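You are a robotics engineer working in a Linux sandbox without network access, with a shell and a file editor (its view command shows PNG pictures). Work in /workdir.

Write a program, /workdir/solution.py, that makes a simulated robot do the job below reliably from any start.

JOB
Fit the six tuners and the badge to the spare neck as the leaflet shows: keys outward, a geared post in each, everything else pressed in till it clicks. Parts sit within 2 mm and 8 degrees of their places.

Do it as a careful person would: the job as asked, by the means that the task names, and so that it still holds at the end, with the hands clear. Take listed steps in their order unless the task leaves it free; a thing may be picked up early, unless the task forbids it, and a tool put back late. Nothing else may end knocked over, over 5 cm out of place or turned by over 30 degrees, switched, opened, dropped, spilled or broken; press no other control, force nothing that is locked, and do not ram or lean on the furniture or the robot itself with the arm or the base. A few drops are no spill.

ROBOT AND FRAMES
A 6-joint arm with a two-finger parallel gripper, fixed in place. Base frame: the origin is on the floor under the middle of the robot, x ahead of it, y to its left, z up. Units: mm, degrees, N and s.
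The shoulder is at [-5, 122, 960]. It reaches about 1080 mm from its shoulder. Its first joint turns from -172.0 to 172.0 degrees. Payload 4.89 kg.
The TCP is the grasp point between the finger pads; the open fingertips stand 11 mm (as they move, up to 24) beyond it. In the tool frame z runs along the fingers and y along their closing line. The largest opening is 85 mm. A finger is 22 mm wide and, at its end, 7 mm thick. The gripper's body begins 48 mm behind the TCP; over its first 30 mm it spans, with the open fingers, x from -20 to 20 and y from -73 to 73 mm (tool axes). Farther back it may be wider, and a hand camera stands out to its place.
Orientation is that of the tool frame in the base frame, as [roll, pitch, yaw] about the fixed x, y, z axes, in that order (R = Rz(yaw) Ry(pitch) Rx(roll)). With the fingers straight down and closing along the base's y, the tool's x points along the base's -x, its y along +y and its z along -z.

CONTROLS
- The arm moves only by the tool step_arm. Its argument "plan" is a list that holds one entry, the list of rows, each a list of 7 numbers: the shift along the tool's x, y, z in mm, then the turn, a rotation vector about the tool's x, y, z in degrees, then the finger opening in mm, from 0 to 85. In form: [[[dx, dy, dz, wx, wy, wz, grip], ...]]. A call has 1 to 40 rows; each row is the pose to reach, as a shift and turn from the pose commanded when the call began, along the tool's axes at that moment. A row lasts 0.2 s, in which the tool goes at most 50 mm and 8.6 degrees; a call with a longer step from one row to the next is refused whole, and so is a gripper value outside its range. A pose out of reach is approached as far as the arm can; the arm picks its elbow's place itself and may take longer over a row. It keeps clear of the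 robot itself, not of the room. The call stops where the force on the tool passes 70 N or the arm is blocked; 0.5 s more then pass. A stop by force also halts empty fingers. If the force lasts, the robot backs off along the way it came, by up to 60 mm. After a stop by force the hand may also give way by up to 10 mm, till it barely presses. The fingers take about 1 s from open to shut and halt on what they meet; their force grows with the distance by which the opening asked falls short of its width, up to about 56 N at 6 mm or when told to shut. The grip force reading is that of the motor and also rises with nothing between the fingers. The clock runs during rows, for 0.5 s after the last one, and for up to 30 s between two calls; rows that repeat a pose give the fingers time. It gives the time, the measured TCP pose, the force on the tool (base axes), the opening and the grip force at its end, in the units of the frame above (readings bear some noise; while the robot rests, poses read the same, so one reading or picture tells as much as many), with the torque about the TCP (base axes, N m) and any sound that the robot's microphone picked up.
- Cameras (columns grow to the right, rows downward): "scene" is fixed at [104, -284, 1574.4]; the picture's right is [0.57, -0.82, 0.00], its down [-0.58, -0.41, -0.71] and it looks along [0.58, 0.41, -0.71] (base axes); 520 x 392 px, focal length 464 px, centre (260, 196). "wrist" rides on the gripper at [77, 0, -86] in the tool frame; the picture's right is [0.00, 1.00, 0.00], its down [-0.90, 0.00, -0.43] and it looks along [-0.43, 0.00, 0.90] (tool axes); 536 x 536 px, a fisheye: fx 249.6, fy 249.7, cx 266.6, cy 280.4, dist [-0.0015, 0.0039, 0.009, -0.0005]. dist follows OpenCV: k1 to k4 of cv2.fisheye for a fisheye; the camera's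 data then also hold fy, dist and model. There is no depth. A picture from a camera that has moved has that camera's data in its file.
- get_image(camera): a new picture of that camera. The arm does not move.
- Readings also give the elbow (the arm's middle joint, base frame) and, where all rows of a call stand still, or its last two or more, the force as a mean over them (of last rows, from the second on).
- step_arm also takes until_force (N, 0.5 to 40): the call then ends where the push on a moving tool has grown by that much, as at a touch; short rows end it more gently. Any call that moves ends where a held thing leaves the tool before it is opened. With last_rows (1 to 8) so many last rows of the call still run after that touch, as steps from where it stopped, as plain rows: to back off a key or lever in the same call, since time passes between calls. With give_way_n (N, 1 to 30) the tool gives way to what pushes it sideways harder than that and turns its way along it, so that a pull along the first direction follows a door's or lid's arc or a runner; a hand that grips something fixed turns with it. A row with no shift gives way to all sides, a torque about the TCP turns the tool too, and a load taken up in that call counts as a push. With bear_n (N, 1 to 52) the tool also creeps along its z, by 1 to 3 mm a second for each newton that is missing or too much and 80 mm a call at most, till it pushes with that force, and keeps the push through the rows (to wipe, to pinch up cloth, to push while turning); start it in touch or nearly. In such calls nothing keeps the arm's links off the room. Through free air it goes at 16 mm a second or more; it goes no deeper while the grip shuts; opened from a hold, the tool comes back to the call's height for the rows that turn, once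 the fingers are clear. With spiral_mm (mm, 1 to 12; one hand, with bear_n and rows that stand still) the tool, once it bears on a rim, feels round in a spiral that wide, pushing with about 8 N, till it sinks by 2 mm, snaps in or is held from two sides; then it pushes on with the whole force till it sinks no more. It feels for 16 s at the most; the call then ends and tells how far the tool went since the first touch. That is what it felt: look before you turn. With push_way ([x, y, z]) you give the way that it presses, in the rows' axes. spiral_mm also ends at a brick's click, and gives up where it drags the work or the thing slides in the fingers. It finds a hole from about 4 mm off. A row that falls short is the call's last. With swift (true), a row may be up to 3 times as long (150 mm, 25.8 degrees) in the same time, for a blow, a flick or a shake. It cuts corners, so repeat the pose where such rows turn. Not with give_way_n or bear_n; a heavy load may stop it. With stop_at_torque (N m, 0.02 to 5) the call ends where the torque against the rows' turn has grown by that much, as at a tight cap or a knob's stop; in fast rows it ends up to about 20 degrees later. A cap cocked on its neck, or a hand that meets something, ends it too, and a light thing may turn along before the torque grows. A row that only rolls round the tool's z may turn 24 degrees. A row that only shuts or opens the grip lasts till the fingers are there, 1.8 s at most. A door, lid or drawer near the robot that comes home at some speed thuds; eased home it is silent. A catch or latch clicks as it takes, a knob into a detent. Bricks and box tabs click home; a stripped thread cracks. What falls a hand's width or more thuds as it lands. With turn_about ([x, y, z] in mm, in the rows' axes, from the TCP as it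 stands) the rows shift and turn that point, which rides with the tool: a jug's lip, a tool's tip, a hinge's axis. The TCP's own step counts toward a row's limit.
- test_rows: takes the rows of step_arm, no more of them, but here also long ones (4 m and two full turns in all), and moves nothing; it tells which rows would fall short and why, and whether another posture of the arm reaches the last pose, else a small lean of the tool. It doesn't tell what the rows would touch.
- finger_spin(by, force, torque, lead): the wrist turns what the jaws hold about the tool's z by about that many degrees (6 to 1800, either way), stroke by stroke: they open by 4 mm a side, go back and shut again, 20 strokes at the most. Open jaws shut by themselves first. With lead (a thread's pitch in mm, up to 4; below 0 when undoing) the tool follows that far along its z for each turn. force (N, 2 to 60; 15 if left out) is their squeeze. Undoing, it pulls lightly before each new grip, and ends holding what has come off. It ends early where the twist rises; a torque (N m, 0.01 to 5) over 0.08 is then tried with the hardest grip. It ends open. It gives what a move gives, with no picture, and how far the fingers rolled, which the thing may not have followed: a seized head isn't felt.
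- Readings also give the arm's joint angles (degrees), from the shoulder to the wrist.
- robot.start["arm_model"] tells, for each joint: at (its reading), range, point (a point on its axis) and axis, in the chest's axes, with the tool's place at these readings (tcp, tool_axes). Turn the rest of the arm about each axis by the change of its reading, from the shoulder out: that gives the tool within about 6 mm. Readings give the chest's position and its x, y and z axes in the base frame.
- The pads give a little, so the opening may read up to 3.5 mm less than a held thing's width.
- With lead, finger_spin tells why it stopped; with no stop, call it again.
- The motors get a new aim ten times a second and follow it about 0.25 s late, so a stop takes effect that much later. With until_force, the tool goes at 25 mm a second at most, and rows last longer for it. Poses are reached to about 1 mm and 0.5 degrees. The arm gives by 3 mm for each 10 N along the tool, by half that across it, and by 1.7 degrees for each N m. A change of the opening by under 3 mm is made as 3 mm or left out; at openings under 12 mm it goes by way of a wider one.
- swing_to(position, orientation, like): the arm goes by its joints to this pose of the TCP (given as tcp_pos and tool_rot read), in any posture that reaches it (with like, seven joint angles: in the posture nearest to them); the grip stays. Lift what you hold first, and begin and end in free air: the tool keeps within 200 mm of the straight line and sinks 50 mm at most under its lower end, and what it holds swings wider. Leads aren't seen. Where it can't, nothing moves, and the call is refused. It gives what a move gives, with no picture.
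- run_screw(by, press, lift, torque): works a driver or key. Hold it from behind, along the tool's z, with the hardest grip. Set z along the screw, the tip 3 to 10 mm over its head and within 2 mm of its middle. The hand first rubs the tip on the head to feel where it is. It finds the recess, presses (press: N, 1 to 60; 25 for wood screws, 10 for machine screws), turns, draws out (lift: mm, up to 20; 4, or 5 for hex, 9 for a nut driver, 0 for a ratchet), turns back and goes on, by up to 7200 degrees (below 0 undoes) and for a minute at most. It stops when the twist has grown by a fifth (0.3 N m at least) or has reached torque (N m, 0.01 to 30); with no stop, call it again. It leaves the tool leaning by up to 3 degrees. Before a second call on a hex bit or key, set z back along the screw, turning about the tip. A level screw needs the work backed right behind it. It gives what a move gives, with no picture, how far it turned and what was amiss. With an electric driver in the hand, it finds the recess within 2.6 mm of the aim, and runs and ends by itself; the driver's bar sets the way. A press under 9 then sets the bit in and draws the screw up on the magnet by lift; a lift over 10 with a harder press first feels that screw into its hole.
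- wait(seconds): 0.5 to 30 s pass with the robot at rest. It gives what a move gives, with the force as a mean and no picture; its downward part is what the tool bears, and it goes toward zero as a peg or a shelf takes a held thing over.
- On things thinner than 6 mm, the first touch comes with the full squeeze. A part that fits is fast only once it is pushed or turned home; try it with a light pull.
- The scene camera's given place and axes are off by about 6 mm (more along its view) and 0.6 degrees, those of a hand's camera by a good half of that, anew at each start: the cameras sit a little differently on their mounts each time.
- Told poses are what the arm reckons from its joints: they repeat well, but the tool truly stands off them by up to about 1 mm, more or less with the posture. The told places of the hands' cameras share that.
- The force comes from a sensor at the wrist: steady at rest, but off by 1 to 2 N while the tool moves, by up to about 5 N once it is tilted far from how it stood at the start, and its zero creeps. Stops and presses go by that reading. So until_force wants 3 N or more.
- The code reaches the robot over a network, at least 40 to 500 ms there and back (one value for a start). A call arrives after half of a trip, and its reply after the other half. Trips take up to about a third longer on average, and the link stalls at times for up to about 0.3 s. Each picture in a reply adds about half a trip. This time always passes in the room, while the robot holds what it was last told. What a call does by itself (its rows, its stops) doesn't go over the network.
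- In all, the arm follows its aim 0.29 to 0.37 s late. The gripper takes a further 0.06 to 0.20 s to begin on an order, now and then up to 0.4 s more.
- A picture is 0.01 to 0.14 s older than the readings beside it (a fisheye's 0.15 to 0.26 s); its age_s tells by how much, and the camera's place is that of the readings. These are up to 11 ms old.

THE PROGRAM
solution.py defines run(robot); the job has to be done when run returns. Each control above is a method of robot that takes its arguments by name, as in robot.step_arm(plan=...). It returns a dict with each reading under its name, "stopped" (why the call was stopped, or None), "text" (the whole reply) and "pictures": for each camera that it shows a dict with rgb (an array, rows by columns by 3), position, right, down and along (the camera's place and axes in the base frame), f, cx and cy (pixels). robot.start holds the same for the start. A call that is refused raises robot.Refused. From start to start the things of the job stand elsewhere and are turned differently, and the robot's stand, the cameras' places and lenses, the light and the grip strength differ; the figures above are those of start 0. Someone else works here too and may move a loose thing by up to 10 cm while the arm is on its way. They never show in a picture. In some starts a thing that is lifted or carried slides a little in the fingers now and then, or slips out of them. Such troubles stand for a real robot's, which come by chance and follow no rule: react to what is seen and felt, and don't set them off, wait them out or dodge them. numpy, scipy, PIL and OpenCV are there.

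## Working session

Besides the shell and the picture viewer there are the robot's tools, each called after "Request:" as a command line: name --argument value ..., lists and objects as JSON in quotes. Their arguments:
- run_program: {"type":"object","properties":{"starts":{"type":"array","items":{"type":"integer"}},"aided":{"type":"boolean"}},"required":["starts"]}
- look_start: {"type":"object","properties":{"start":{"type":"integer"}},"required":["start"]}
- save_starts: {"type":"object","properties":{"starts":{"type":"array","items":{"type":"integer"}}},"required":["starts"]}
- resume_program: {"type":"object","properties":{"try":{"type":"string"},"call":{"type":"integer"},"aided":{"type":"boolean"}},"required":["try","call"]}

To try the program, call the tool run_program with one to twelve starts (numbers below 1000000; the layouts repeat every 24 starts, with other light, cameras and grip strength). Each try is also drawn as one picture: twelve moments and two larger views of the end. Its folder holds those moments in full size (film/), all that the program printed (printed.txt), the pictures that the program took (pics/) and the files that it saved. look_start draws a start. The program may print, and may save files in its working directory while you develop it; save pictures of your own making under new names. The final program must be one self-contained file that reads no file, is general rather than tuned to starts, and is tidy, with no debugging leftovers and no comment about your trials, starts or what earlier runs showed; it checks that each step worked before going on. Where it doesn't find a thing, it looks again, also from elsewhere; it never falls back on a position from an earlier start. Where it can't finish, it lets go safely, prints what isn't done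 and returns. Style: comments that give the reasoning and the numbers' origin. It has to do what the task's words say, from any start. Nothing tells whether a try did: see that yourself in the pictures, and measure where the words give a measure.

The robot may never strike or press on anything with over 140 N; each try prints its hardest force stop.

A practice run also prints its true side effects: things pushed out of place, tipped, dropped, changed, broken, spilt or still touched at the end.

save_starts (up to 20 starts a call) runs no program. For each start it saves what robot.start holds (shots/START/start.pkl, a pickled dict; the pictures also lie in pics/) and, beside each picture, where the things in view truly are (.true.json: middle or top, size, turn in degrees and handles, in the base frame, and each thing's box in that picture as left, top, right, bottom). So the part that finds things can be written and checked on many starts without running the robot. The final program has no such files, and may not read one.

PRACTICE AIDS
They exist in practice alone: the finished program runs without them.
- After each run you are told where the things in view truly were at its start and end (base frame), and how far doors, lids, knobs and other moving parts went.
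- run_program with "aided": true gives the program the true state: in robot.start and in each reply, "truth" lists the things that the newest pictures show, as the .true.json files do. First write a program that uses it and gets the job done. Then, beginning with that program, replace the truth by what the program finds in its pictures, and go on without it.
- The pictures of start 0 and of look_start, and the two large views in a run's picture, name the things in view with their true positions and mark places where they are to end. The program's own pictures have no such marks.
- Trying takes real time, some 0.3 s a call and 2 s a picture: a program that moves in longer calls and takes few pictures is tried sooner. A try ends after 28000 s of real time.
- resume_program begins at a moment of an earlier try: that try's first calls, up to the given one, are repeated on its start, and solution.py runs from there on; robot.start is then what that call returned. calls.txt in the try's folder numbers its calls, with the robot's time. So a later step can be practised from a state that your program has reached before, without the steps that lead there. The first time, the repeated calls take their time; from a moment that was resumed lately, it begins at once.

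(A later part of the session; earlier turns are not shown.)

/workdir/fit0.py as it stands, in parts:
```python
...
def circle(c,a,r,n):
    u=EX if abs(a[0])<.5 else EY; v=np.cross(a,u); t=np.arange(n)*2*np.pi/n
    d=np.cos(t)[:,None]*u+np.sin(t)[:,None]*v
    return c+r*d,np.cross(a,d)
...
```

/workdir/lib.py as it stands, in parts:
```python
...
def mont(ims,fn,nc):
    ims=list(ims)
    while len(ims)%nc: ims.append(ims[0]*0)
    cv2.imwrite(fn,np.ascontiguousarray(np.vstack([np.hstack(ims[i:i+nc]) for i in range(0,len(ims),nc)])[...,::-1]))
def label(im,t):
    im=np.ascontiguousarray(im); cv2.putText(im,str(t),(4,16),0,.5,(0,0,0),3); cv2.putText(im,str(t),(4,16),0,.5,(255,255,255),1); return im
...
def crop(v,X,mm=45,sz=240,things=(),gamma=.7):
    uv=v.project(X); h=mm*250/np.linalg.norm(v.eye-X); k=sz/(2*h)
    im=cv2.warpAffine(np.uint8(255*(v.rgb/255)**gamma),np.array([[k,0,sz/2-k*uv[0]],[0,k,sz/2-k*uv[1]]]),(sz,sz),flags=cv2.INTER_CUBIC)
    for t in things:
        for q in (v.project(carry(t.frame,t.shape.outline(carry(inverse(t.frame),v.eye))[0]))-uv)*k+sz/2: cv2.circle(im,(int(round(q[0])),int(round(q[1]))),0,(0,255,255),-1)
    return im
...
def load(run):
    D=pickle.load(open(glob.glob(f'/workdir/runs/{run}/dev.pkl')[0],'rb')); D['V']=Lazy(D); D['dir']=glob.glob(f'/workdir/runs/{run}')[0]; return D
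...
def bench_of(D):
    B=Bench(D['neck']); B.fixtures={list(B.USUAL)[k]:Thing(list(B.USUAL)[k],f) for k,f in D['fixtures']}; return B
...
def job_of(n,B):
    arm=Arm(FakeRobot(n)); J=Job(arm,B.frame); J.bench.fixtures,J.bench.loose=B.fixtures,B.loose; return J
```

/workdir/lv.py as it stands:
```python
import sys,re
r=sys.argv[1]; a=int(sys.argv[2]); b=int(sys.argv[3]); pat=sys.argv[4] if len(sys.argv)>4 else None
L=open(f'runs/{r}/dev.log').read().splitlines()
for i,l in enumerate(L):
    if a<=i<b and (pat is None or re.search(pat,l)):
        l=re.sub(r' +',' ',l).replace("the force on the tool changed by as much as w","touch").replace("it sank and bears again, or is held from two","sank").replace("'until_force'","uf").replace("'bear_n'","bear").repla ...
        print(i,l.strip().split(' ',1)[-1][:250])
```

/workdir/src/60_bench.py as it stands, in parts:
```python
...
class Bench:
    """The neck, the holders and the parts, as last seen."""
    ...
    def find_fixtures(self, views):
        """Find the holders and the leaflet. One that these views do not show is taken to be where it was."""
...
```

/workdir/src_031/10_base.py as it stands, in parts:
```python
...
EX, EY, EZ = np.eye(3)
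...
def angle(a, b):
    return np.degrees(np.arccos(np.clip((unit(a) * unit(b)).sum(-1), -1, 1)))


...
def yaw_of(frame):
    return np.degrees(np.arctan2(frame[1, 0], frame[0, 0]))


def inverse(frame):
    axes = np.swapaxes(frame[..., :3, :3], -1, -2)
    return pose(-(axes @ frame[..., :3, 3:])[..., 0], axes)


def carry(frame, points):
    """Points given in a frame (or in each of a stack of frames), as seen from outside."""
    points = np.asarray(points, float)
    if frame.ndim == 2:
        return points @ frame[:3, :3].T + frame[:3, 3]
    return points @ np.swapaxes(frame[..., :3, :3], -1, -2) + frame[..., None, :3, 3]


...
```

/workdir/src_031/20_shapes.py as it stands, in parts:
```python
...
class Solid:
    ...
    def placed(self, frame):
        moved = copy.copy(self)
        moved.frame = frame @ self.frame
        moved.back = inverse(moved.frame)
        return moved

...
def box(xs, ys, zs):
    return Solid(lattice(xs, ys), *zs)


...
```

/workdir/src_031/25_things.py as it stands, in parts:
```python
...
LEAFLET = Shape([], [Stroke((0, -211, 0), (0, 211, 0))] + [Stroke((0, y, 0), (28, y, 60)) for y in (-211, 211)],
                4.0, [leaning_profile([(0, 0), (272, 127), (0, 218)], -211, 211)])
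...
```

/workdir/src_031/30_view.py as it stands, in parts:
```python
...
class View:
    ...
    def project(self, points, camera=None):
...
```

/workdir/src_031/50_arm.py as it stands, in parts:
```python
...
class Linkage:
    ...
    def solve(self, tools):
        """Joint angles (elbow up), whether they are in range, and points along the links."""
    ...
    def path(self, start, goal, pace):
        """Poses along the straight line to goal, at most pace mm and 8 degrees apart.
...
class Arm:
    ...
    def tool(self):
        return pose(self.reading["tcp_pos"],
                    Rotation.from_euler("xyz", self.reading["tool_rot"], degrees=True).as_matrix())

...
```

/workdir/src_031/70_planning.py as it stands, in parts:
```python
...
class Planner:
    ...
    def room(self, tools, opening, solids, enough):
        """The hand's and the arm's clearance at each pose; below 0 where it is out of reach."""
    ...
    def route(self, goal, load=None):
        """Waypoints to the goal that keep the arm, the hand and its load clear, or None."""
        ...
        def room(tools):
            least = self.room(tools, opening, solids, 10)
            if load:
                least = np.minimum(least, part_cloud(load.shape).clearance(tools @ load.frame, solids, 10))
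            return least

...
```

```bash
cd /workdir; python lv.py 031_start217 120 338 | cut -c1-230
```

```text
120 <inspect <cap [-159.4 -245.9 21.9] tilt 0 key 90 s0.65>
121 take <plan 8.2 w22 tilt 0> -> <cap [22. -44.1 62.9] tilt 0 key 75 s0.00>
122 lastlook pic111 s0.45 moved [0.1 0.1 -0.] [0. 0. -0.]
123 regard pic112 moved [-0.1 -0. -0.1] [0. -0.1 -0.] lean 0 truth-est [0.2 -0.3 -1.6] tilt 0 vs 0
124 send#387 t1038.8 {uf: 5} @[22.1 -42. 87.3] off [0.9 -1.2 4.4] tilt 0 F [-0.2, -0.3, 0.1] w 22.4 touch
125 send#388 t1046.8 {bear: 10, sp: 3} @[21. -40.9 83.6] off [-1.1 1.1 -3.7] tilt 1 F [-0.53, -0.34, 7.38] w 22.4 sank
126 send#389 t1048.5 {bear: 30} @[20.9 -40.3 82.] off [-0.1 0.6 -1.6] tilt 1 F [-3.79, 0.88, 22.03] w 22.4 ['heard: snap']
127 <let_go <cap [22.1 -43.8 62.1] tilt 1 key 74 s0.65>
128 >fit_one cap
129 <inspect <cap [55.3 -253. 22.] tilt 0 key 90 s0.66>
130 take <plan 8.2 w22 tilt 0> -> <cap [22. -0. 62.9] tilt 0 key 75 s0.00>
131 lastlook pic116 s0.47 moved [-0.1 0.3 0.] [0. 0. -0.]
132 regard pic117 moved [-0.1 0. 0.1] [0. 0.1 0.] lean 0
133 send#410 t1104.4 {uf: 5} @[22.1 -0. 86.1] off [0.1 -0.2 3.] tilt 0 F [-0.4, 0.0, -0.6] w 22.4 touch
134 send#411 t1106.2 {bear: 30} @[22.1 0.8 82.3] off [0. 0.8 -3.8] tilt 0 F [-6.22, -1.01, 19.76] w 22.4 ['heard: snap']
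135 <let_go <cap [22.2 0.5 62.1] tilt 0 key 75 s0.66>
136 >fit_one cap
137 <inspect <cap [-73.6 -248.9 21.9] tilt 0 key 90 s0.65>
138 take <plan 8.3 w22 tilt 0> -> <cap [22. 44.1 62.9] tilt 0 key 75 s0.00>
139 lastlook pic121 s0.52 moved [0.2 -0.1 0.] [0. 0. 0.]
140 send#430 t1159.8 {} @[12.2 13. 102.8] off [-9.8 -31.1 -0.] tilt 1 F [-0.5, -0.2, -0.4] w 0.0 the held thing left the tool; the commanded p
141 !bring ('the cap is not in the fingers as it should be')
142 <let_go <cap [12.1 13. 82.] tilt 0 key 77 s0.65>
143 >search_for <cap [12.1 13. 82.] tilt 0 key 77 s0.65>
144 <fixtures_stand True
145 found <ca [-30.7 -250.3 22.4] tilt 0 key 90 s0.69> <ca [-116.7 -247.3 22.5] tilt 0 key 90 s0.68> <ca [12.3 -251.8 22.2] tilt 0 key 90 s0.65> {'thorough': True}
146 <inspect <cap [-30.5 -250.3 22.1] tilt 0 key 90 s0.66>
147 take <plan 8.2 w22 tilt 0> -> <cap [22. 44.1 62.9] tilt 0 key 75 s0.00>
148 lastlook pic131 s0.47 moved [0.2 0. -0.] [0. 0. 0.]
149 regard pic132 moved [-0.4 0. -0.1] [-0. -0. 0.] lean 0 truth-est [0.2 -0.3 -0.9] tilt 0 vs 0
150 send#461 t1246.5 {bear: 30} @[21.1 48. 82.4] off [0.3 0.3 -1.6] tilt 0 F [-6.01, -0.69, 22.12] w 22.4 ['heard: snap']
151 <let_go <cap [22.3 44. 62.2] tilt 0 key 75 s0.66>
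152 >fit_one cap
153 <inspect <cap [-116.5 -247.5 22.] tilt 0 key 90 s0.67>
154 take <plan 8.2 w22 tilt 0> -> <cap [-22. -44.1 62.9] tilt 0 key 75 s0.00>
155 lastlook pic136 s0.53 moved [0.3 0.1 0.] [0. 0. 0.]
156 regard pic137 moved [-0.5 -0. -0.3] [-0. -0.1 -0.] lean 0 truth-est [0.8 -0.1 -1.2] tilt 0 vs 0
157 send#483 t1303.8 {bear: 30} @[-22. -39.8 81.7] off [0.3 0.3 -1.8] tilt 0 F [-6.1, -0.56, 23.43] w 21.6 ['heard: snap']
158 <let_go <cap [-22. -43.9 61.8] tilt 0 key 75 s0.67>
159 >fit_one cap
160 <inspect <cap [12.3 -251.8 21.8] tilt 0 key 90 s0.67>
161 take <plan 8.2 w22 tilt 0> -> <cap [-22. -0. 62.9] tilt 0 key 75 s0.00>
162 lastlook pic141 s0.49 moved [0.2 0.3 0.] [0. 0. 0.]
163 regard pic142 moved [-0.4 -0. -0.2] [0. -0.1 -0.] lean 0
164 send#504 t1359.4 {uf: 5} @[-21.7 3.4 86.3] off [0.3 0.2 3.8] tilt 0 F [0.3, 0.3, -0.2] w 21.6 touch
165 send#505 t1365.5 {bear: 10, sp: 3} @[-22.4 3. 83.3] off [-0.7 -0.4 -3.] tilt 1 F [-0.8, 0.69, 6.95] w 21.6 sank
166 send#506 t1367.3 {bear: 30} @[-22.2 3.3 81.3] off [0.2 0.3 -2.] tilt 1 F [-4.01, 0.12, 22.12] w 21.6 ['heard: snap']
167 <let_go <cap [-21.8 0.2 61.7] tilt 1 key 74 s0.67>
168 >fit_one cap
169 >survey
170 found <ca [-11. -63.3 53.1] tilt 0 key 90 s0.50> <ca [-169.4 -211.1 44.] tilt 0 key 90 s0.21> <ca [-137.9 -259.8 15.] tilt 0 key 90 s0.21>
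171 found <ba [-217.3 -176.3 6.7] tilt 0 key 90 s0.59>
172 <inspect <cap [-10.9 -62.4 53.4] tilt 0 key 90 s0.47>
173 take <plan 20.4 w22 tilt 0> -> <cap [-22. 44.1 62.9] tilt 0 key 105 s0.00>
174 lastlook pic166 s0.13 moved [-0.1 0.2 0.] [0. 0. -0.]
175 !bring ('the cap is no longer where it was')
176 <inspect <cap [-10.9 -62.4 53.7] tilt 0 key 90 s0.45>
177 take <plan 21.5 w22 tilt 0> -> <cap [-22. 44.1 62.9] tilt 0 key -75 s0.00>
178 lastlook pic170 s0.51 moved [-0.6 -0.8 0.] [-0. -0. 0.]
179 send#577 t1527.0 {uf: 20} @[-9.8 -69.7 104.2] off [-0.5 -0.1 -0.2] tilt 0 F [-0.1, 0.2, -0.7] w 23.2 ['heard: pop']
180 regard pic171 moved [0.8 0. 0.4] [0. -0.1 -0.] lean 0 truth-est [-0.9 0.3 -4.4] tilt 23 vs 0
181 send#581 t1537.4 {uf: 5} @[-25.9 50.7 90.6] off [-0.1 0. 5.] tilt 0 F [-0.6, -0.2, -0.3] w 23.2 touch
182 send#582 t1542.0 {bear: 10, sp: 3} @[-27.4 49.8 84.6] off [-1.5 -0.9 -6.] tilt 1 F [-1.79, 0.38, 6.52] w 23.2 sank
183 send#583 t1543.8 {bear: 30} @[-27.4 50.2 83.2] off [0. 0.4 -1.4] tilt 1 F [-6.01, -1.45, 22.45] w 23.2
184 <let_go <cap [-23.4 43.4 60.6] tilt 1 key -75 s0.45>
185 seated [172] False
186 seated [173, 174, 175] False
187 !bring ('the cap is not in its seat')
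188 >search_for <cap [-23.4 43.4 60.6] tilt 1 key -75 s0.45>
189 seated [176, 177, 178] False
190 <fixtures_stand True
191 found <ca [0.2 -0.9 60.4] tilt 90 key 88 s0.33> <ca [-169.4 -211.1 44.] tilt 0 key 90 s0.21> <ca [-137.9 -259.8 15.] tilt 0 key 90 s0.21> {'thorough': True}
192 !inspect ('there is no cap where one was expected')
193 !inspect ('there is no cap where one was expected')
194 <inspect <cap [-140.1 -259. 15.1] tilt 0 key 90 s0.23>
195 take <plan 11.7 w22 tilt 0> -> <cap [-22. 44.1 62.9] tilt 0 key 75 s0.00>
196 lastlook pic194 s0.17 moved [1.2 -0.4 -0.] [0. 0. -0.]
197 !bring ('the cap is not in the fingers as it should be')
198 <let_go <cap [-138.8 -259.2 15.1] tilt 0 key 90 s0.23>
199 >search_for <cap [-138.8 -259.2 15.1] tilt 0 key 90 s0.23>
200 <fixtures_stand True
201 found {'thorough': True}
202 seated [202, 203, 204] False
203 <inspect <cap [-140. -258.8 15.1] tilt 0 key 90 s0.21>
204 take <plan 11.8 w22 tilt 0> -> <cap [-22. 44.1 62.9] tilt 0 key -135 s0.00>
205 lastlook pic208 s0.26 moved [-0.6 0.2 0.] [-0. -0. -0.]
206 !bring ('the cap is not in the fingers as it should be')
207 <let_go <cap [-140.6 -258.9 15.1] tilt 1 key 90 s0.21>
208 >search_for <cap [-140.6 -258.9 15.1] tilt 1 key 90 s0.21>
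209 <fixtures_stand True
210 found {'thorough': True}
211 <inspect <cap [-139.3 -260.1 15.] tilt 0 key 90 s0.21>
212 take <plan 12.1 w22 tilt 0> -> <cap [-22. 44.1 62.9] tilt 0 key 135 s0.00>
213 lastlook pic219 s0.10 moved [-0.8 1.4 0.] [0. 0. -0.]
214 !bring ('the cap is not in the fingers as it should be')
215 <let_go <cap [-140.1 -258.7 15.] tilt 0 key 90 s0.21>
216 >search_for <cap [-140.1 -258.7 15.] tilt 0 key 90 s0.21>
217 <fixtures_stand True
218 found {'thorough': True}
219 >survey
220 found
221 found <ba [-217.6 -176.4 6.5] tilt 0 key 90 s0.57>
222 found {'thorough': True}
223 seated [247, 248, 249] False
224 >survey
225 found
226 found <ba [-217.7 -176.5 6.8] tilt 0 key 90 s0.54>
227 found {'thorough': True}
228 seated [270, 271, 272] False
229 >survey
230 found <ca [-164.5 -182.9 43.8] tilt 0 key 90 s0.22>
231 found <ba [-217.6 -176.2 6.5] tilt 0 key 90 s0.59>
232 found <ca [-164.5 -182.9 43.8] tilt 0 key 90 s0.22> {'thorough': True}
233 seated [293, 294, 295] False
234 !inspect ('there is no cap where one was expected')
235 >survey
236 found
237 found <ba [-217.8 -176.4 6.3] tilt 0 key 90 s0.61> <ba [-202.7 -291.5 6.1] tilt 0 key 90 s0.21>
238 found {'thorough': True}
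239 seated [319, 320, 321] False
240 >survey
241 found
242 found <ba [-217.4 -176.6 6.6] tilt 0 key 90 s0.57>
243 found <ca [-1.6 -1.4 61.3] tilt 90 key -85 s0.33> {'thorough': True}
244 !inspect ('there is no cap where one was expected')
245 >survey
246 found
247 found <ba [-217.2 -176.3 6.9] tilt 0 key 90 s0.60>
248 found {'thorough': True}
249 seated [365, 366, 367] False
250 >survey
251 found
252 found <ba [-217.9 -176.6 6.1] tilt 0 key 90 s0.63> <ba [-202. -292.5 6.] tilt 0 key 90 s0.20>
253 found {'thorough': True}
254 seated [388, 389, 390] False
255 >survey
256 found
257 found <ba [-217.3 -176.3 5.7] tilt 0 key 90 s0.51>
258 found {'thorough': True}
259 seated [406, 407, 408] False
260 >survey
261 found <ca [-169.7 -209.4 43.3] tilt 0 key 90 s0.20>
262 found <ba [-217.3 -176.5 6.7] tilt 0 key 90 s0.58>
263 found <ca [-169.7 -209.4 43.3] tilt 0 key 90 s0.20> {'thorough': True}
264 !inspect ('there is no cap where one was expected')
265 >survey
266 found <ca [-170.2 -205.3 43.5] tilt 0 key 90 s0.26>
267 found <ba [-217.4 -176.6 6.3] tilt 0 key 90 s0.63> <ba [-205.1 -291.3 5.5] tilt 0 key 90 s0.21>
268 found <ca [-170.2 -205.3 43.5] tilt 0 key 90 s0.26> {'thorough': True}
269 !inspect ('there is no cap where one was expected')
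270 >survey
271 found
272 found <ba [-217.5 -176.4 6.3] tilt 0 key 90 s0.48>
273 found <ca [-1.4 -1.4 61.2] tilt 90 key -87 s0.33> {'thorough': True}
274 !inspect ('there is no cap where one was expected')
275 >survey
276 found
277 found
278 found {'thorough': True}
279 found {'thorough': True}
280 seated False
281 >survey
282 found
283 found
284 found {'thorough': True}
285 found {'thorough': True}
286 seated False
287 >survey
288 found
289 found
290 found {'thorough': True}
291 found {'thorough': True}
292 seated False
293 >survey
294 found
295 found
296 found {'thorough': True}
297 found {'thorough': True}
298 seated False
299 >survey
300 found
301 found
302 found {'thorough': True}
303 found {'thorough': True}
304 seated False
305 >survey
306 found
307 found
308 found {'thorough': True}
309 found {'thorough': True}
310 seated False
311 >survey
312 found
313 found
314 found {'thorough': True}
315 found {'thorough': True}
316 seated False
317 >survey
318 found
319 found
320 found {'thorough': True}
321 found {'thorough': True}
322 seated False
323 >survey
324 found
325 found
326 found {'thorough': True}
327 found {'thorough': True}
328 seated False
329 >survey
330 found
331 found
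332 found {'thorough': True}
333 found {'thorough': True}
334 seated False
335 !fit_one ('a cap could not be fitted')
336 >withdraw
337 end
```

View /workdir/runs/031_start217/film.png

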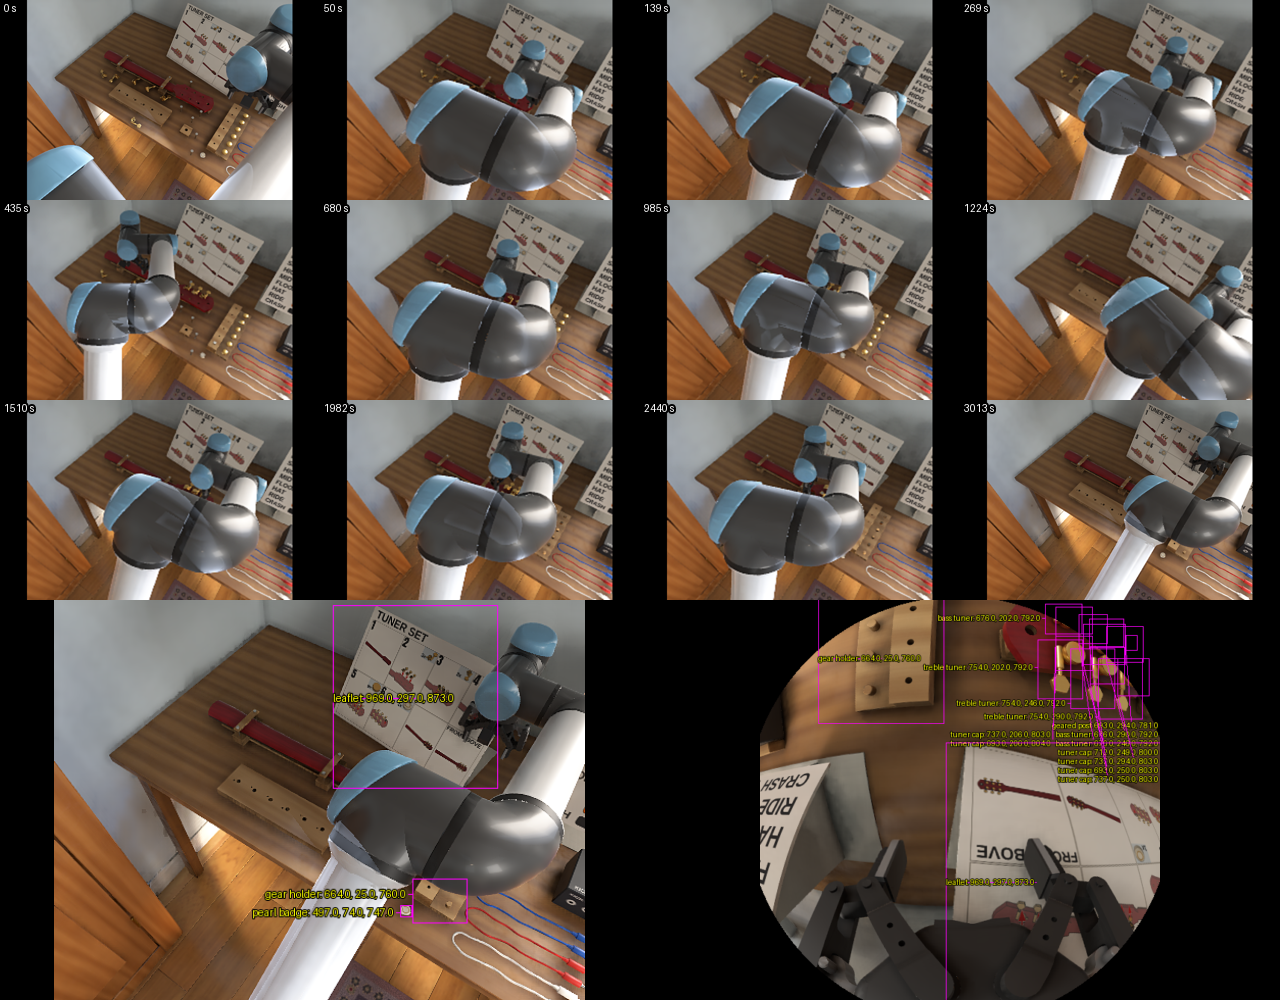

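```bash
cd /workdir; export OMP_NUM_THREADS=1 OPENBLAS_NUM_THREADS=1; cat > t_r.py <<'E'
from lib import *
D=load('031_start217'); F=D['neck']; V=D['V']
ims=[]
for i in (163,164,165,166,170,171): ims.append(label(crop(V[i],carry(F,[-11,-62,53]) if i!=171 else V[i].tool[:3,3]-EZ*20,40,300),i))
for i in (172,173,174,175): ims.append(label(crop(V[i],carry(F,[-10,22,60]),50,300),i))
for i in range(176,200):
    v=V[i]
    if np.linalg.norm(v.eye-carry(F,[0,0,60]))<230 and len(ims)<16 and i>184: ims.append(label(crop(v,carry(F,[0,0,60]),40,300),i))
mont(ims,'v/a.png',4)
for i in (163,166,170,171,172,175,187,188):
    print(i,[(t['name'],np.round(carry(inverse(F),t['centre']),1).tolist(),t.get('tilt')) for t in D['pics'][i][3] or [] if 'cap' in t['name']])
E
python t_r.py
```

```text
163 [('tuner cap', [22.1, -44.2, 63.4], 0), ('tuner cap', [-21.9, -44.2, 63.4], 0), ('tuner cap', [-10.9, -63.2, 57.4], 25), ('tuner cap', [22.1, 43.8, 63.4], 0)]
166 [('tuner cap', [22.1, -44.2, 63.4], 0), ('tuner cap', [-21.9, -44.2, 63.4], 0), ('tuner cap', [-10.9, -63.2, 57.4], 25), ('tuner cap', [22.1, 43.8, 63.4], 0)]
170 [('tuner cap', [22.1, -44.2, 63.4], 0), ('tuner cap', [-21.9, -44.2, 63.4], 0), ('tuner cap', [-10.9, -63.2, 57.4], 25), ('tuner cap', [22.1, 43.8, 63.4], 0)]
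171 [('tuner cap', [22.1, -44.2, 63.4], 0), ('tuner cap', [-21.9, -44.2, 64.4], 0), ('tuner cap', [-21.9, 43.8, 86.4], 23), ('tuner cap', [22.1, 43.8, 63.4], 0)]
172 [('tuner cap', [22.1, -44.2, 63.4], 0), ('tuner cap', [-21.9, -44.2, 64.4], 0), ('tuner cap', [-2.9, -1.2, 60.4], 59), ('tuner cap', [22.1, 43.8, 63.4], 0)]
175 [('tuner cap', [22.1, -44.2, 63.4], 0), ('tuner cap', [-21.9, -44.2, 64.4], 0), ('tuner cap', [-2.9, -1.2, 60.4], 59), ('tuner cap', [22.1, 43.8, 63.4], 0)]
187 [('tuner cap', [22.1, -44.2, 63.4], 0), ('tuner cap', [-21.9, -44.2, 64.4], 0), ('tuner cap', [-2.9, -1.2, 60.4], 59), ('tuner cap', [22.1, 43.8, 63.4], 0)]
188 [('tuner cap', [22.1, -44.2, 63.4], 0), ('tuner cap', [-21.9, -44.2, 64.4], 0), ('tuner cap', [-2.9, -1.2, 60.4], 59), ('tuner cap', [22.1, 43.8, 63.4], 0)]
```

View /workdir/v/a.png

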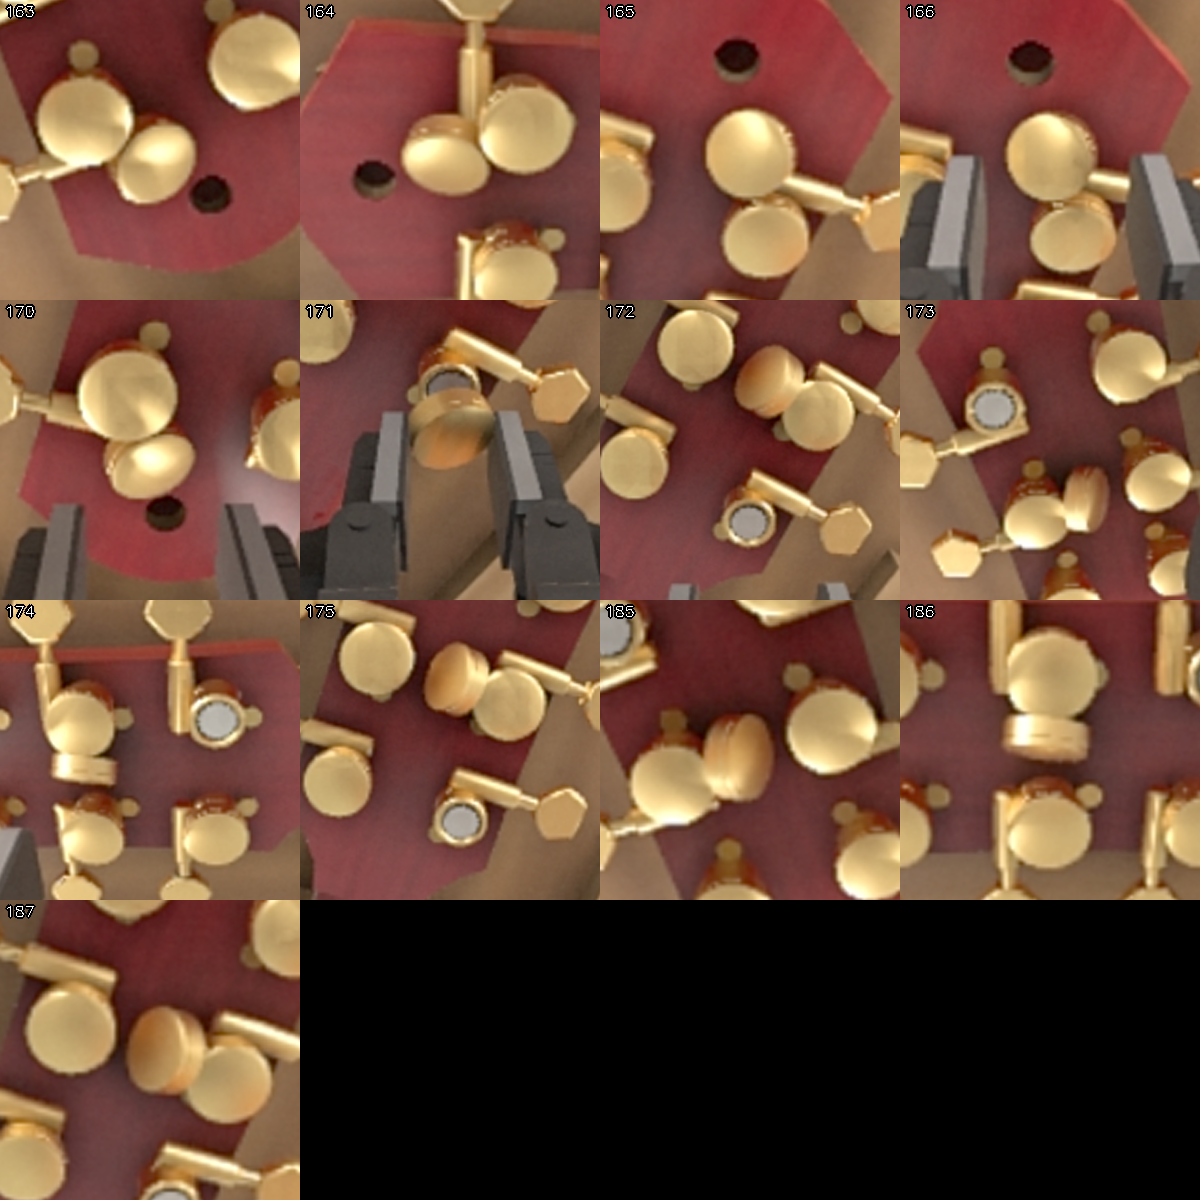

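```bash
cd /workdir; export OMP_NUM_THREADS=1 OPENBLAS_NUM_THREADS=1; ls shots | tr '\n' ' '; grep -n "clear way" -B6 -A3 runs/031_start213/dev.log | cut -c1-200; cat runs/031_start21[23]/printed.txt; tail -5 runs/031_start217/calls.txt | cut -c1-200
```

```text
0 1 10 11 12 120 121 122 123 124 125 126 127 128 129 13 130 131 132 133 134 135 136 137 138 139 14 140 141 142 143 144 145 146 147 148 149 15 150 151 152 153 154 155 156 157 158 159 16 160 161 162 163 164 165 166 167 168 169 17 170 171 172 173 174 175 176 177 178 18 19 2 20 21 22 23 3 4 5 56 58 6 61 7 8 9 99 98-1967    regard pic97 moved [-0.3  0.  -0.2] [ 0. -0.  0.] lean 0 truth-est [-0.6 -0.2 -0.8] tilt 1 vs 0
99-1975    <let_go <post [-21.6  -0.2  52.1] tilt 0 key 90 s0.47>
100-1978    seated [98] True
101-1978  >fit_one post
102-2002   <inspect <post [ 221.6 -206.    22.1] tilt 1 key 90 s0.48>
103-2006    take <plan 9.5 w13 tilt 1> -> <post [-22.   44.1  51.7] tilt 0 key -60 s0.00>
104:2011   !bring Setback('there is no clear way')
105-2035   <inspect <post [ 221.7 -206.5   21.8] tilt 1 key 90 s0.44>
106-2043    take <plan 18.2 w13 tilt 31> -> <post [-22.   44.1  58.2] tilt 0 key -135 s0.00>
107-2058    lastlook pic105 s0.31 moved [ 0.4 -0.3  0. ] [-0.   0.  -0.5]
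Setback: the treble tuner is not in the fingers as it should be.
Setback: the bass tuner is not in the fingers as it should be.
Setback: the bass tuner is not in its seat.
Setback: there is no bass tuner where one was expected.
Setback: there is no bass tuner where one was expected.
Setback: there is no bass tuner where one was expected.
Setback: the bass tuner is not in the fingers as it should be.
Setback: the post is not in the fingers as it should be.
Setback: there is no post where one was expected.
Setback: there is no post where one was expected.
Setback: the badge is not in the fingers as it should be.
All parts are fitted.
Setback: there is no clear way.
All parts are fitted.
1214 3005.1 s get_image
1215 3009.9 s step_arm
1216 3010.2 s get_image
1217 3012.9 s step_arm
1218 3013.2 s get_image
```

Request:
save_starts --starts '[217,213,212]'

```text
shots/217: start.pkl, pics/000_scene.true.json, pics/000_wrist.true.json
shots/213: start.pkl, pics/000_scene.true.json, pics/000_wrist.true.json
shots/212: start.pkl, pics/000_scene.true.json, pics/000_wrist.true.json
```

```bash
cd /workdir; export OMP_NUM_THREADS=1 OPENBLAS_NUM_THREADS=1; cat > t_r.py <<'E'
from lib import *
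for run,n,idx in (('031_start217',217,-1),('031_start213',213,101)):
    D=load(run); F=D['neck']; B=bench_of(D); J=job_of(n,B); J.arm.mount=D['mount']
    print(run,[(list(B.USUAL).index(k),(inverse(F)@t.frame)[:3,3],round(yaw_of(inverse(F)@t.frame))) for k,t in B.fixtures.items()])
    for i in (idx-2,idx-1,idx):
        T=D['pics'][i][1]; P=J.planner
        solids = B.solids() + [box((-300, 425), (-700, 690), (0, 52)).placed(B.frame)]
        print(carry(inverse(F),T[:3,3]),'tilt',angle(T[:3,2],-EZ),J.arm.linkage.solve(T)[:2],P.room(T[None],85,solids,30))
    J.arm.aim=T; J.arm.reading=dict(J.arm.reading,grip_width=85)
    print(P.route(P.hub) is not None)
    print([round(float(P.room(T[None],85,[s],60)[0]),1) for s in solids])
E
python t_r.py
```

```text
031_start217 [(0, array([-154.9,  199.9,   -0. ]), 0), (1, array([ -51.2, -225. ,    0.1]), -2), (2, array([-154.9,  -60.1,   -0.1]), 0), (3, array([159.5,  63.2,   0. ]), -9)]
[ 70.9 -60.5 134.9] tilt 0.4123103655449508 (array([  4.3,  41.2,  73.5, 115.1,  89.9,   4.2]), np.True_) [30.]
[  70.3 -329.2  135.7] tilt 0.10000000000019954 (array([-16.8,  38.7,  77.7, 116.4,  90.1, -17. ]), np.True_) [30.]
[ 186.3 -149.8  135.4] tilt 0.4472128689413922 (array([ -2.4,  56.3,  45.1, 101. ,  89.8,  -2.1]), np.True_) [-19.1]
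False
[60.0, 60.0, 60.0, 60.0, 60.0, 60.0, 60.0, 60.0, 60.0, 60.0, 60.0, 60.0, 60.0, 60.0, 60.0, 60.0, 44.5, 60.0, 60.0, 60.0, 60.0, 60.0, 60.0, 60.0, 60.0, 60.0, 60.0, 60.0, 60.0, 60.0, -19.1, 60.0]
031_start213 [(0, array([-154.2,  200.5,    0.3]), 0), (1, array([ -69.4, -199.5,    0.7]), -5), (2, array([-155.1,  -59.7,    0.1]), 0), (3, array([185.2,  59.5,   0.5]), -2)]
[ 179.1 -195.6  152.6] tilt 0.0 (array([-15.7,  54.2,  46.8, 101. ,  90. ,  94. ]), np.True_) [22.1]
[ 201.2 -165.8  116.4] tilt 12.000410549403309 (array([-15.1,  52.6,  58.8, 121.8,  83.9, -29.7]), np.True_) [23.9]
[ 153.1 -185.8  104.7] tilt 15.099999999999971 (array([ -12.5,   48.3,   69.7,  129.3,  100.1, -138.5]), np.True_) [10.7]
True
[60.0, 60.0, 60.0, 60.0, 60.0, 60.0, 60.0, 60.0, 60.0, 60.0, 60.0, 60.0, 60.0, 60.0, 60.0, 60.0, 10.7, 60.0, 60.0, 60.0, 60.0, 60.0, 60.0, 60.0, 60.0, 60.0, 60.0, 60.0, 60.0, 60.0, 22.3, 39.1]
```

```bash
cd /workdir; export OMP_NUM_THREADS=1 OPENBLAS_NUM_THREADS=1; cat > t_r.py <<'E'
from lib import *
D=load('031_start217'); F=D['neck']; print(F[:3,3],yaw_of(F))
print([t for t in json.load(open('shots/217/pics/000_scene.true.json')) if 'leaf' in t['name']] if isinstance(json.load(open('shots/217/pics/000_scene.true.json')),list) else json.load(open('shots/217/pics/000_scene.true.json')))
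last=None
for i,p in enumerate(D['pics']):
    for t in p[3] or []:
        if 'leaf' in t['name']:
            k=(tuple(t['centre']),t.get('turn'),t.get('yaw'))
            if k!=last: print(i,t); last=k
n=len(D['pics']); print(n)
for i in range(n-20,n): print(i,carry(inverse(F),D['pics'][i][1][:3,3]),round(yaw_of(inverse(F)@D['pics'][i][1])))
B=bench_of(D); L=B.fixtures[LEAFLET]
ims=[]
for i in (n-3,n-2,n-1):
    v=D['V'][i]; im=v.rgb.copy()
    for q in v.project(carry(L.frame,LEAFLET.surface)): cv2.circle(im,(int(q[0]),int(q[1])),0,(0,255,255),-1)
    ims.append(im)
mont(ims,'v/a.png',3)
E
python t_r.py
```

```text
[714.9 250.2 739.6] 0.03378795186411981
{'time_s': 0.0, 'things': [{'name': 'geared post', 'centre': [553.0, 138.0, 762.0], 'size': [13.0, 13.0, 45.0], 'yaw': 73.0, 'tilt': 0, 'foot_top_z': [740.0, 785.0], 'box': [328, 260, 335, 272]}, {'name': 'geared post', 'centre': [475.0, 118.0, 762.0], 'size': [13.0, 13.0, 45.0], 'yaw': 153.0, 'tilt': 0, 'foot_top_z': [740.0, 785.0], 'box': [319, 293, 326, 305]}, {'name': 'geared post', 'centre': [613.0, 191.0, 762.0], 'size': [13.0, 13.0, 45.0], 'yaw': 156.0, 'tilt': 0, 'foot_top_z': [740.0, 785.0], 'box': [321, 228, 327, 241]}, {'name': 'geared post', 'centre': [636.0, 263.0, 762.0], 'size': [13.0, 13.0, 45.0], 'yaw': -114.0, 'tilt': 0, 'foot_top_z': [740.0, 785.0], 'box': [300, 207, 305, 220]}, {'name': 'geared post', 'centre': [664.0, 175.0, 762.0], 'size': [13.0, 13.0, 45.0], 'yaw': -77.0, 'tilt': 0, 'foot_top_z': [740.0, 785.0], 'box': [337, 216, 344, 229]}, {'name': 'geared post', 'centre': [791.0, 298.0, 762.0], 'size': [13.0, 13.0, 45.0], 'yaw': -113.0, 'tilt': 0, 'foot_top_z': [740.0, 785.0], 'box': [318, 158, 324, 171]}, {'name': 'treble tuner', 'centre': [608.0, 651.0, 750.0], 'size': [38.0, 52.0, 25.0],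 'yaw': 90.0, 'tilt': 21, 'foot_top_z': [728.0, 771.0], 'box': [161, 145, 181, 162]}, {'name': 'treble tuner', 'centre': [660.0, 364.0, 749.0], 'size': [38.0, 52.0, 25.0], 'yaw': -99.0, 'tilt': 15, 'foot_top_z': [729.0, 769.0], 'box': [260, 186, 283, 198]}, {'name': 'treble tuner', 'centre': [466.0, 399.0, 750.0], 'size': [38.0, 52.0, 25.0], 'yaw': -174.0, 'tilt': 21, 'foot_top_z': [728.0, 771.0], 'box': [203, 229, 224, 251]}, {'name': 'bass tuner', 'centre': [607.0, 722.0, 752.0], 'size': [38.0, 52.0, 25.0], 'yaw': 130.0, 'tilt': 47, 'foot_top_z': [726.0, 778.0], 'box': [144, 136, 157, 153]}, {'name': 'bass tuner', 'centre': [665.0, 547.0, 750.0], 'size': [38.0, 52.0, 25.0], 'yaw': 77.0, 'tilt': 21, 'foot_top_z': [728.0, 771.0], 'box': [205, 151, 222, 166]}, {'name': 'bass tuner', 'centre': [665.0, 458.0, 752.0], 'size': [38.0, 52.0, 25.0], 'yaw': 39.0, 'tilt': 47, 'foot_top_z': [726.0, 778.0], 'box': [231, 167, 252, 180]}, {'name': 'tuner cap', 'centre': [555.0, 5.0, 763.0], 'size': [22.0, 22.0, 8.0], 'yaw': -92.0, 'tilt': 0, 'foot_top_z': [759.0, 767.0], 'box': [381, 292, 393, 304]}, {'name': 'tuner cap', 'centre': [598.0, 3.0, 763.0], 'size': [22.0, 22.0, 8.0], 'yaw': -92.0, 'tilt': 0, 'foot_top_z': [759.0, 767.0], 'box': [390, 277, 402, 288]}, {'name': 'tuner cap', 'centre': [641.0, 1.0, 763.0], 'size': [22.0, 22.0, 8.0], 'yaw': -92.0, 'tilt': 0, 'foot_top_z': [759.0, 767.0], 'box': [399, 263, 410, 273]}, {'name': 'tuner cap', 'centre': [684.0, 0.0, 763.0], 'size': [22.0, 22.0, 8.0], 'yaw': -92.0, 'tilt': 0, 'foot_top_z': [759.0, 767.0], 'box': [407, 249, 418, 259]}]}
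469
449 [163.  173.3 129.9] 65
450 [148.3 277.9 120.8] 65
451 [ 61.5 470.4 122.9] -175
452 [-172.  -210.2  121.3] 70
453 [-164.6 -204.6  121.1] 180
454 [-171.8 -200.5  120.7] -70
455 [-90.7 480.  131.6] -180
456 [-58.7 345.4 133.6] -180
457 [-60.3 210.1 134.3] -180
458 [-59.9  74.1 134.9] 180
459 [-60.  -59.9 135. ] -180
460 [ -59.6 -330.5  135.4] 180
461 [-189.8 -330.   134.9] -180
462 [-190.9 -195.5  135.3] -180
463 [-189.4  -60.1  135.1] -180
464 [-188.4  479.8  135.9] 180
465 [ 17.6 467.1 126.9] -165
466 [ 70.9 -60.5 134.9] -180
467 [  70.3 -329.2  135.7] -180
468 [ 186.3 -149.8  135.4] 180
```

View /workdir/v/a.png

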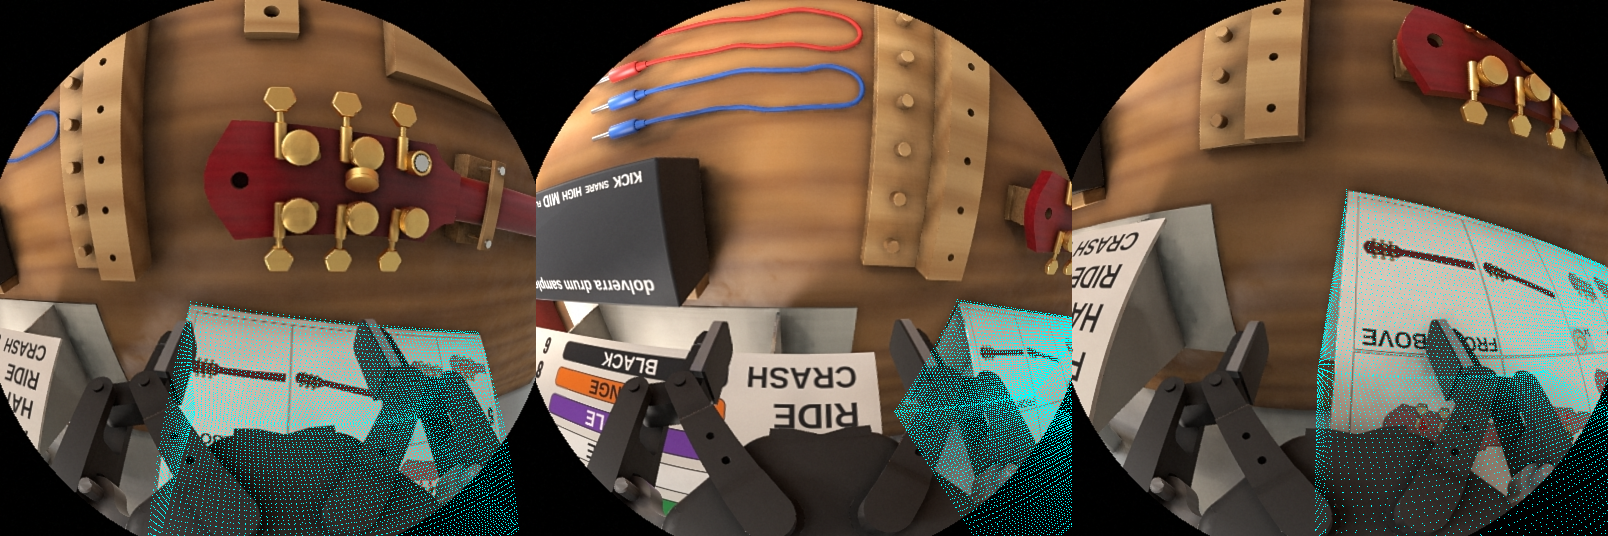

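```bash
cd /workdir; export OMP_NUM_THREADS=1 OPENBLAS_NUM_THREADS=1; cat > t_r.py <<'E'
from lib import *
D=load('031_start217'); F=D['neck']; V=D['V']
for f in ('scene','wrist'):
    print([t for t in json.load(open(f'shots/217/pics/000_{f}.true.json'))['things'] if 'leaf' in t['name']])
for i in range(405,456): print(i,carry(inverse(F),D['pics'][i][1][:3,3]),round(yaw_of(inverse(F)@D['pics'][i][1])),end=' | ')
print()
B=Bench(F)
def sh(): print([(list(B.USUAL).index(k),(inverse(F)@t.frame)[:2,3],round(yaw_of(inverse(F)@t.frame)),round(t.score,2)) for k,t in B.fixtures.items()])
for a,b in ((455,465),(455,469)):
    B.find_fixtures(V[a:b]); sh()
E
python t_r.py
```

```text
[]
[]
405 [114.2 -98.1 111.9] -150 | 406 [-23.6  40.  140.6] 70 | 407 [-16.6  44.3 140. ] 180 | 408 [-24.2  49.  139.9] -70 | 409 [-61.2 457.5 132.4] -80 | 410 [-66.7 349.7 134.6] -80 | 411 [-66.8 214.8 134.4] -80 | 412 [-65.5  80.  135. ] -80 | 413 [-65.3 -55.6 135.5] -80 | 414 [ -66.7 -325.4  136. ] -80 | 415 [-195.7 -324.6  135.1] -80 | 416 [-196.  -190.4  134.8] -80 | 417 [-195.6  -54.4  135. ] -80 | 418 [-196.4  485.2  137.9] -80 | 419 [ 48.4 431.5 125.1] -110 | 420 [ 68.9 321.2 132.9] -80 | 421 [ 64.7 214.6 134.8] -80 | 422 [ 64.7  80.1 135.5] -80 | 423 [ 63.9 -55.3 135.7] -80 | 424 [  63.5 -325.5  134.6] -80 | 425 [ 134.7 -198.9  170.3] -80 | 426 [137.7 180.  134.2] -80 | 427 [162.  298.6 125.3] -110 | 428 [147.4 392.5 103. ] -110 | 429 [-170.2 -214.3  119.9] 70 | 430 [-163.3 -209.8  119.9] 180 | 431 [-171.1 -204.6  120.6] -70 | 432 [-71.8 440.7 135.3] 80 | 433 [-66.3 339.7 134.9] 80 | 434 [-65.5 204.8 136.1] 80 | 435 [-66.1  69.9 135.7] 80 | 436 [-66.1 -64.8 135.2] 80 | 437 [ -64.5 -335.4  135. ] 80 | 438 [-195.1 -334.1  135.3] 80 | 439 [-195.9 -200.1  135.6] 80 | 440 [-196.2  -64.2  135.3]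 80 | 441 [-195.   474.7  136. ] 80 | 442 [ 34.  412.9 121.6] 65 | 443 [ 58.1 306.  136.1] 80 | 444 [ 64.8 205.1 135.2] 80 | 445 [ 63.8  70.1 135.2] 80 | 446 [ 63.8 -64.9 135.1] 80 | 447 [  64.9 -333.8  134.3] 80 | 448 [ 178.3 -198.8  169.9] 80 | 449 [163.  173.3 129.9] 65 | 450 [148.3 277.9 120.8] 65 | 451 [ 61.5 470.4 122.9] -175 | 452 [-172.  -210.2  121.3] 70 | 453 [-164.6 -204.6  121.1] 180 | 454 [-171.8 -200.5  120.7] -70 | 455 [-90.7 480.  131.6] -180 | 
[(0, array([-154.9,  199.9]), 0, np.float64(0.77)), (1, array([ -51.1, -225.1]), -2, np.float64(0.71)), (2, array([-154.9,  -60.1]), 0, np.float64(0.79)), (3, array([ 50.5, 174.1]), -1, np.float64(0.19))]
[(0, array([-154.9,  199.9]), 0, np.float64(0.77)), (1, array([ -51.2, -225. ]), -2, np.float64(0.68)), (2, array([-154.9,  -60.1]), 0, np.float64(0.79)), (3, array([159.5,  63.2]), -9, np.float64(0.82))]
```

```bash
cd /workdir; export OMP_NUM_THREADS=1 OPENBLAS_NUM_THREADS=1; cat ed.py; cat > t_r.py <<'E'
from lib import *
import os
for run in sorted(os.listdir('runs')):
    if run[:3] not in ('031','030','029') or not os.path.exists(f'runs/{run}/dev.pkl'): continue
    D=load(run); F=D['neck']; V=D['V']; B=Bench(F)
    P=np.array([carry(inverse(F),p[1][:3,3]) for p in D['pics'][:45]])
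    k=next(i for i in range(20,45) if P[i-1,0]<-120 and P[i,0]>-60)
    T=bench_of(D).fixtures
    B.find_fixtures(V[:k]); L=B.fixtures.get(LEAFLET)
    print(run,k,[round(float(t.score),2) for t in B.fixtures.values()],L and (L.frame-T[LEAFLET].frame)[:2,3],flush=True)
E
timeout 570 python t_r.py
```

```text
def sub(fn,a,b,n=1):
    fn='/workdir/src/'+fn if '/' not in fn and fn[0].isdigit() else fn
    s=open(fn).read(); assert s.count(a)>=1,(fn,a)
    assert n==0 or s.count(a)==n,(fn,a,s.count(a))
    open(fn,'w').write(s.replace(a,b))
def between(fn,a,b,new):
    """replace from the start of a up to (not including) b; b=None: to the end"""
    fn='/workdir/src/'+fn if '/' not in fn and fn[0].isdigit() else fn
    s=open(fn).read(); assert s.count(a)==1,(fn,a,s.count(a)); i=s.index(a); j=len(s) if b is None else s.index(b,i+1)
    open(fn,'w').write(s[:i]+new+s[j:])
029_start134 24 [0.69, 0.66, 0.73] None
029_start136 24 [0.66, 0.59, 0.67] None
029_start139 24 [0.75, 0.7, 0.74, 0.54] [0.3 0.2]
029_start149 24 [0.69, 0.62, 0.72, 0.48] [0.2 0.6]
029_start174 24 [0.58, 0.6, 0.66, 0.66] [ 0.5 -0.3]
029_start99 24 [0.65, 0.66, 0.68, 0.54] [ 0.1 -0.2]
030_start200 24 [0.66, 0.66, 0.7, 0.44] [0.2 0. ]
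030_start201 24 [0.73, 0.61, 0.77, 0.56] [0.  0.9]
030_start202 24 [0.76, 0.65, 0.71, 0.61] [-0.5  1.4]
030_start205 24 [0.7, 0.63, 0.74, 0.49] [ 2.4 -1.9]
030_start208 23 [0.55, 0.5, 0.61, 0.46] [ 0.1 -1.4]
030_start209 24 [0.68, 0.62, 0.65, 0.49] [  0.8 109.9]
030_start211 24 [0.82, 0.77, 0.75, 0.62] [0. 0.]
031_start203 24 [0.56, 0.57, 0.66, 0.57] [0.  0.3]
031_start204 24 [0.7, 0.71, 0.76, 0.61] [0.5 0.9]
031_start206 24 [0.68, 0.64, 0.66] None
031_start207 24 [0.78, 0.67, 0.72, 0.62] [ 0.5 -1. ]
031_start210 24 [0.83, 0.73, 0.7, 0.64] [ 0.9 -1. ]
031_start212 24 [0.67, 0.68, 0.71, 0.59] [-0.  -0.1]
031_start213 24 [0.66, 0.62, 0.57, 0.58] [ 1.  -0.1]
031_start214 24 [0.67, 0.66, 0.62, 0.53] [ 0.1 -0. ]
031_start215 24 [0.71, 0.59, 0.59, 0.62] [-0.2  0. ]
031_start216 24 [0.73, 0.69, 0.66, 0.22] [0.9 8.4]
031_start217 24 [0.78, 0.69, 0.73, 0.67] [ 2.4 -0.6]
031_start218 24 [0.71, 0.62, 0.72, 0.62] [-0.3  0.7]
```

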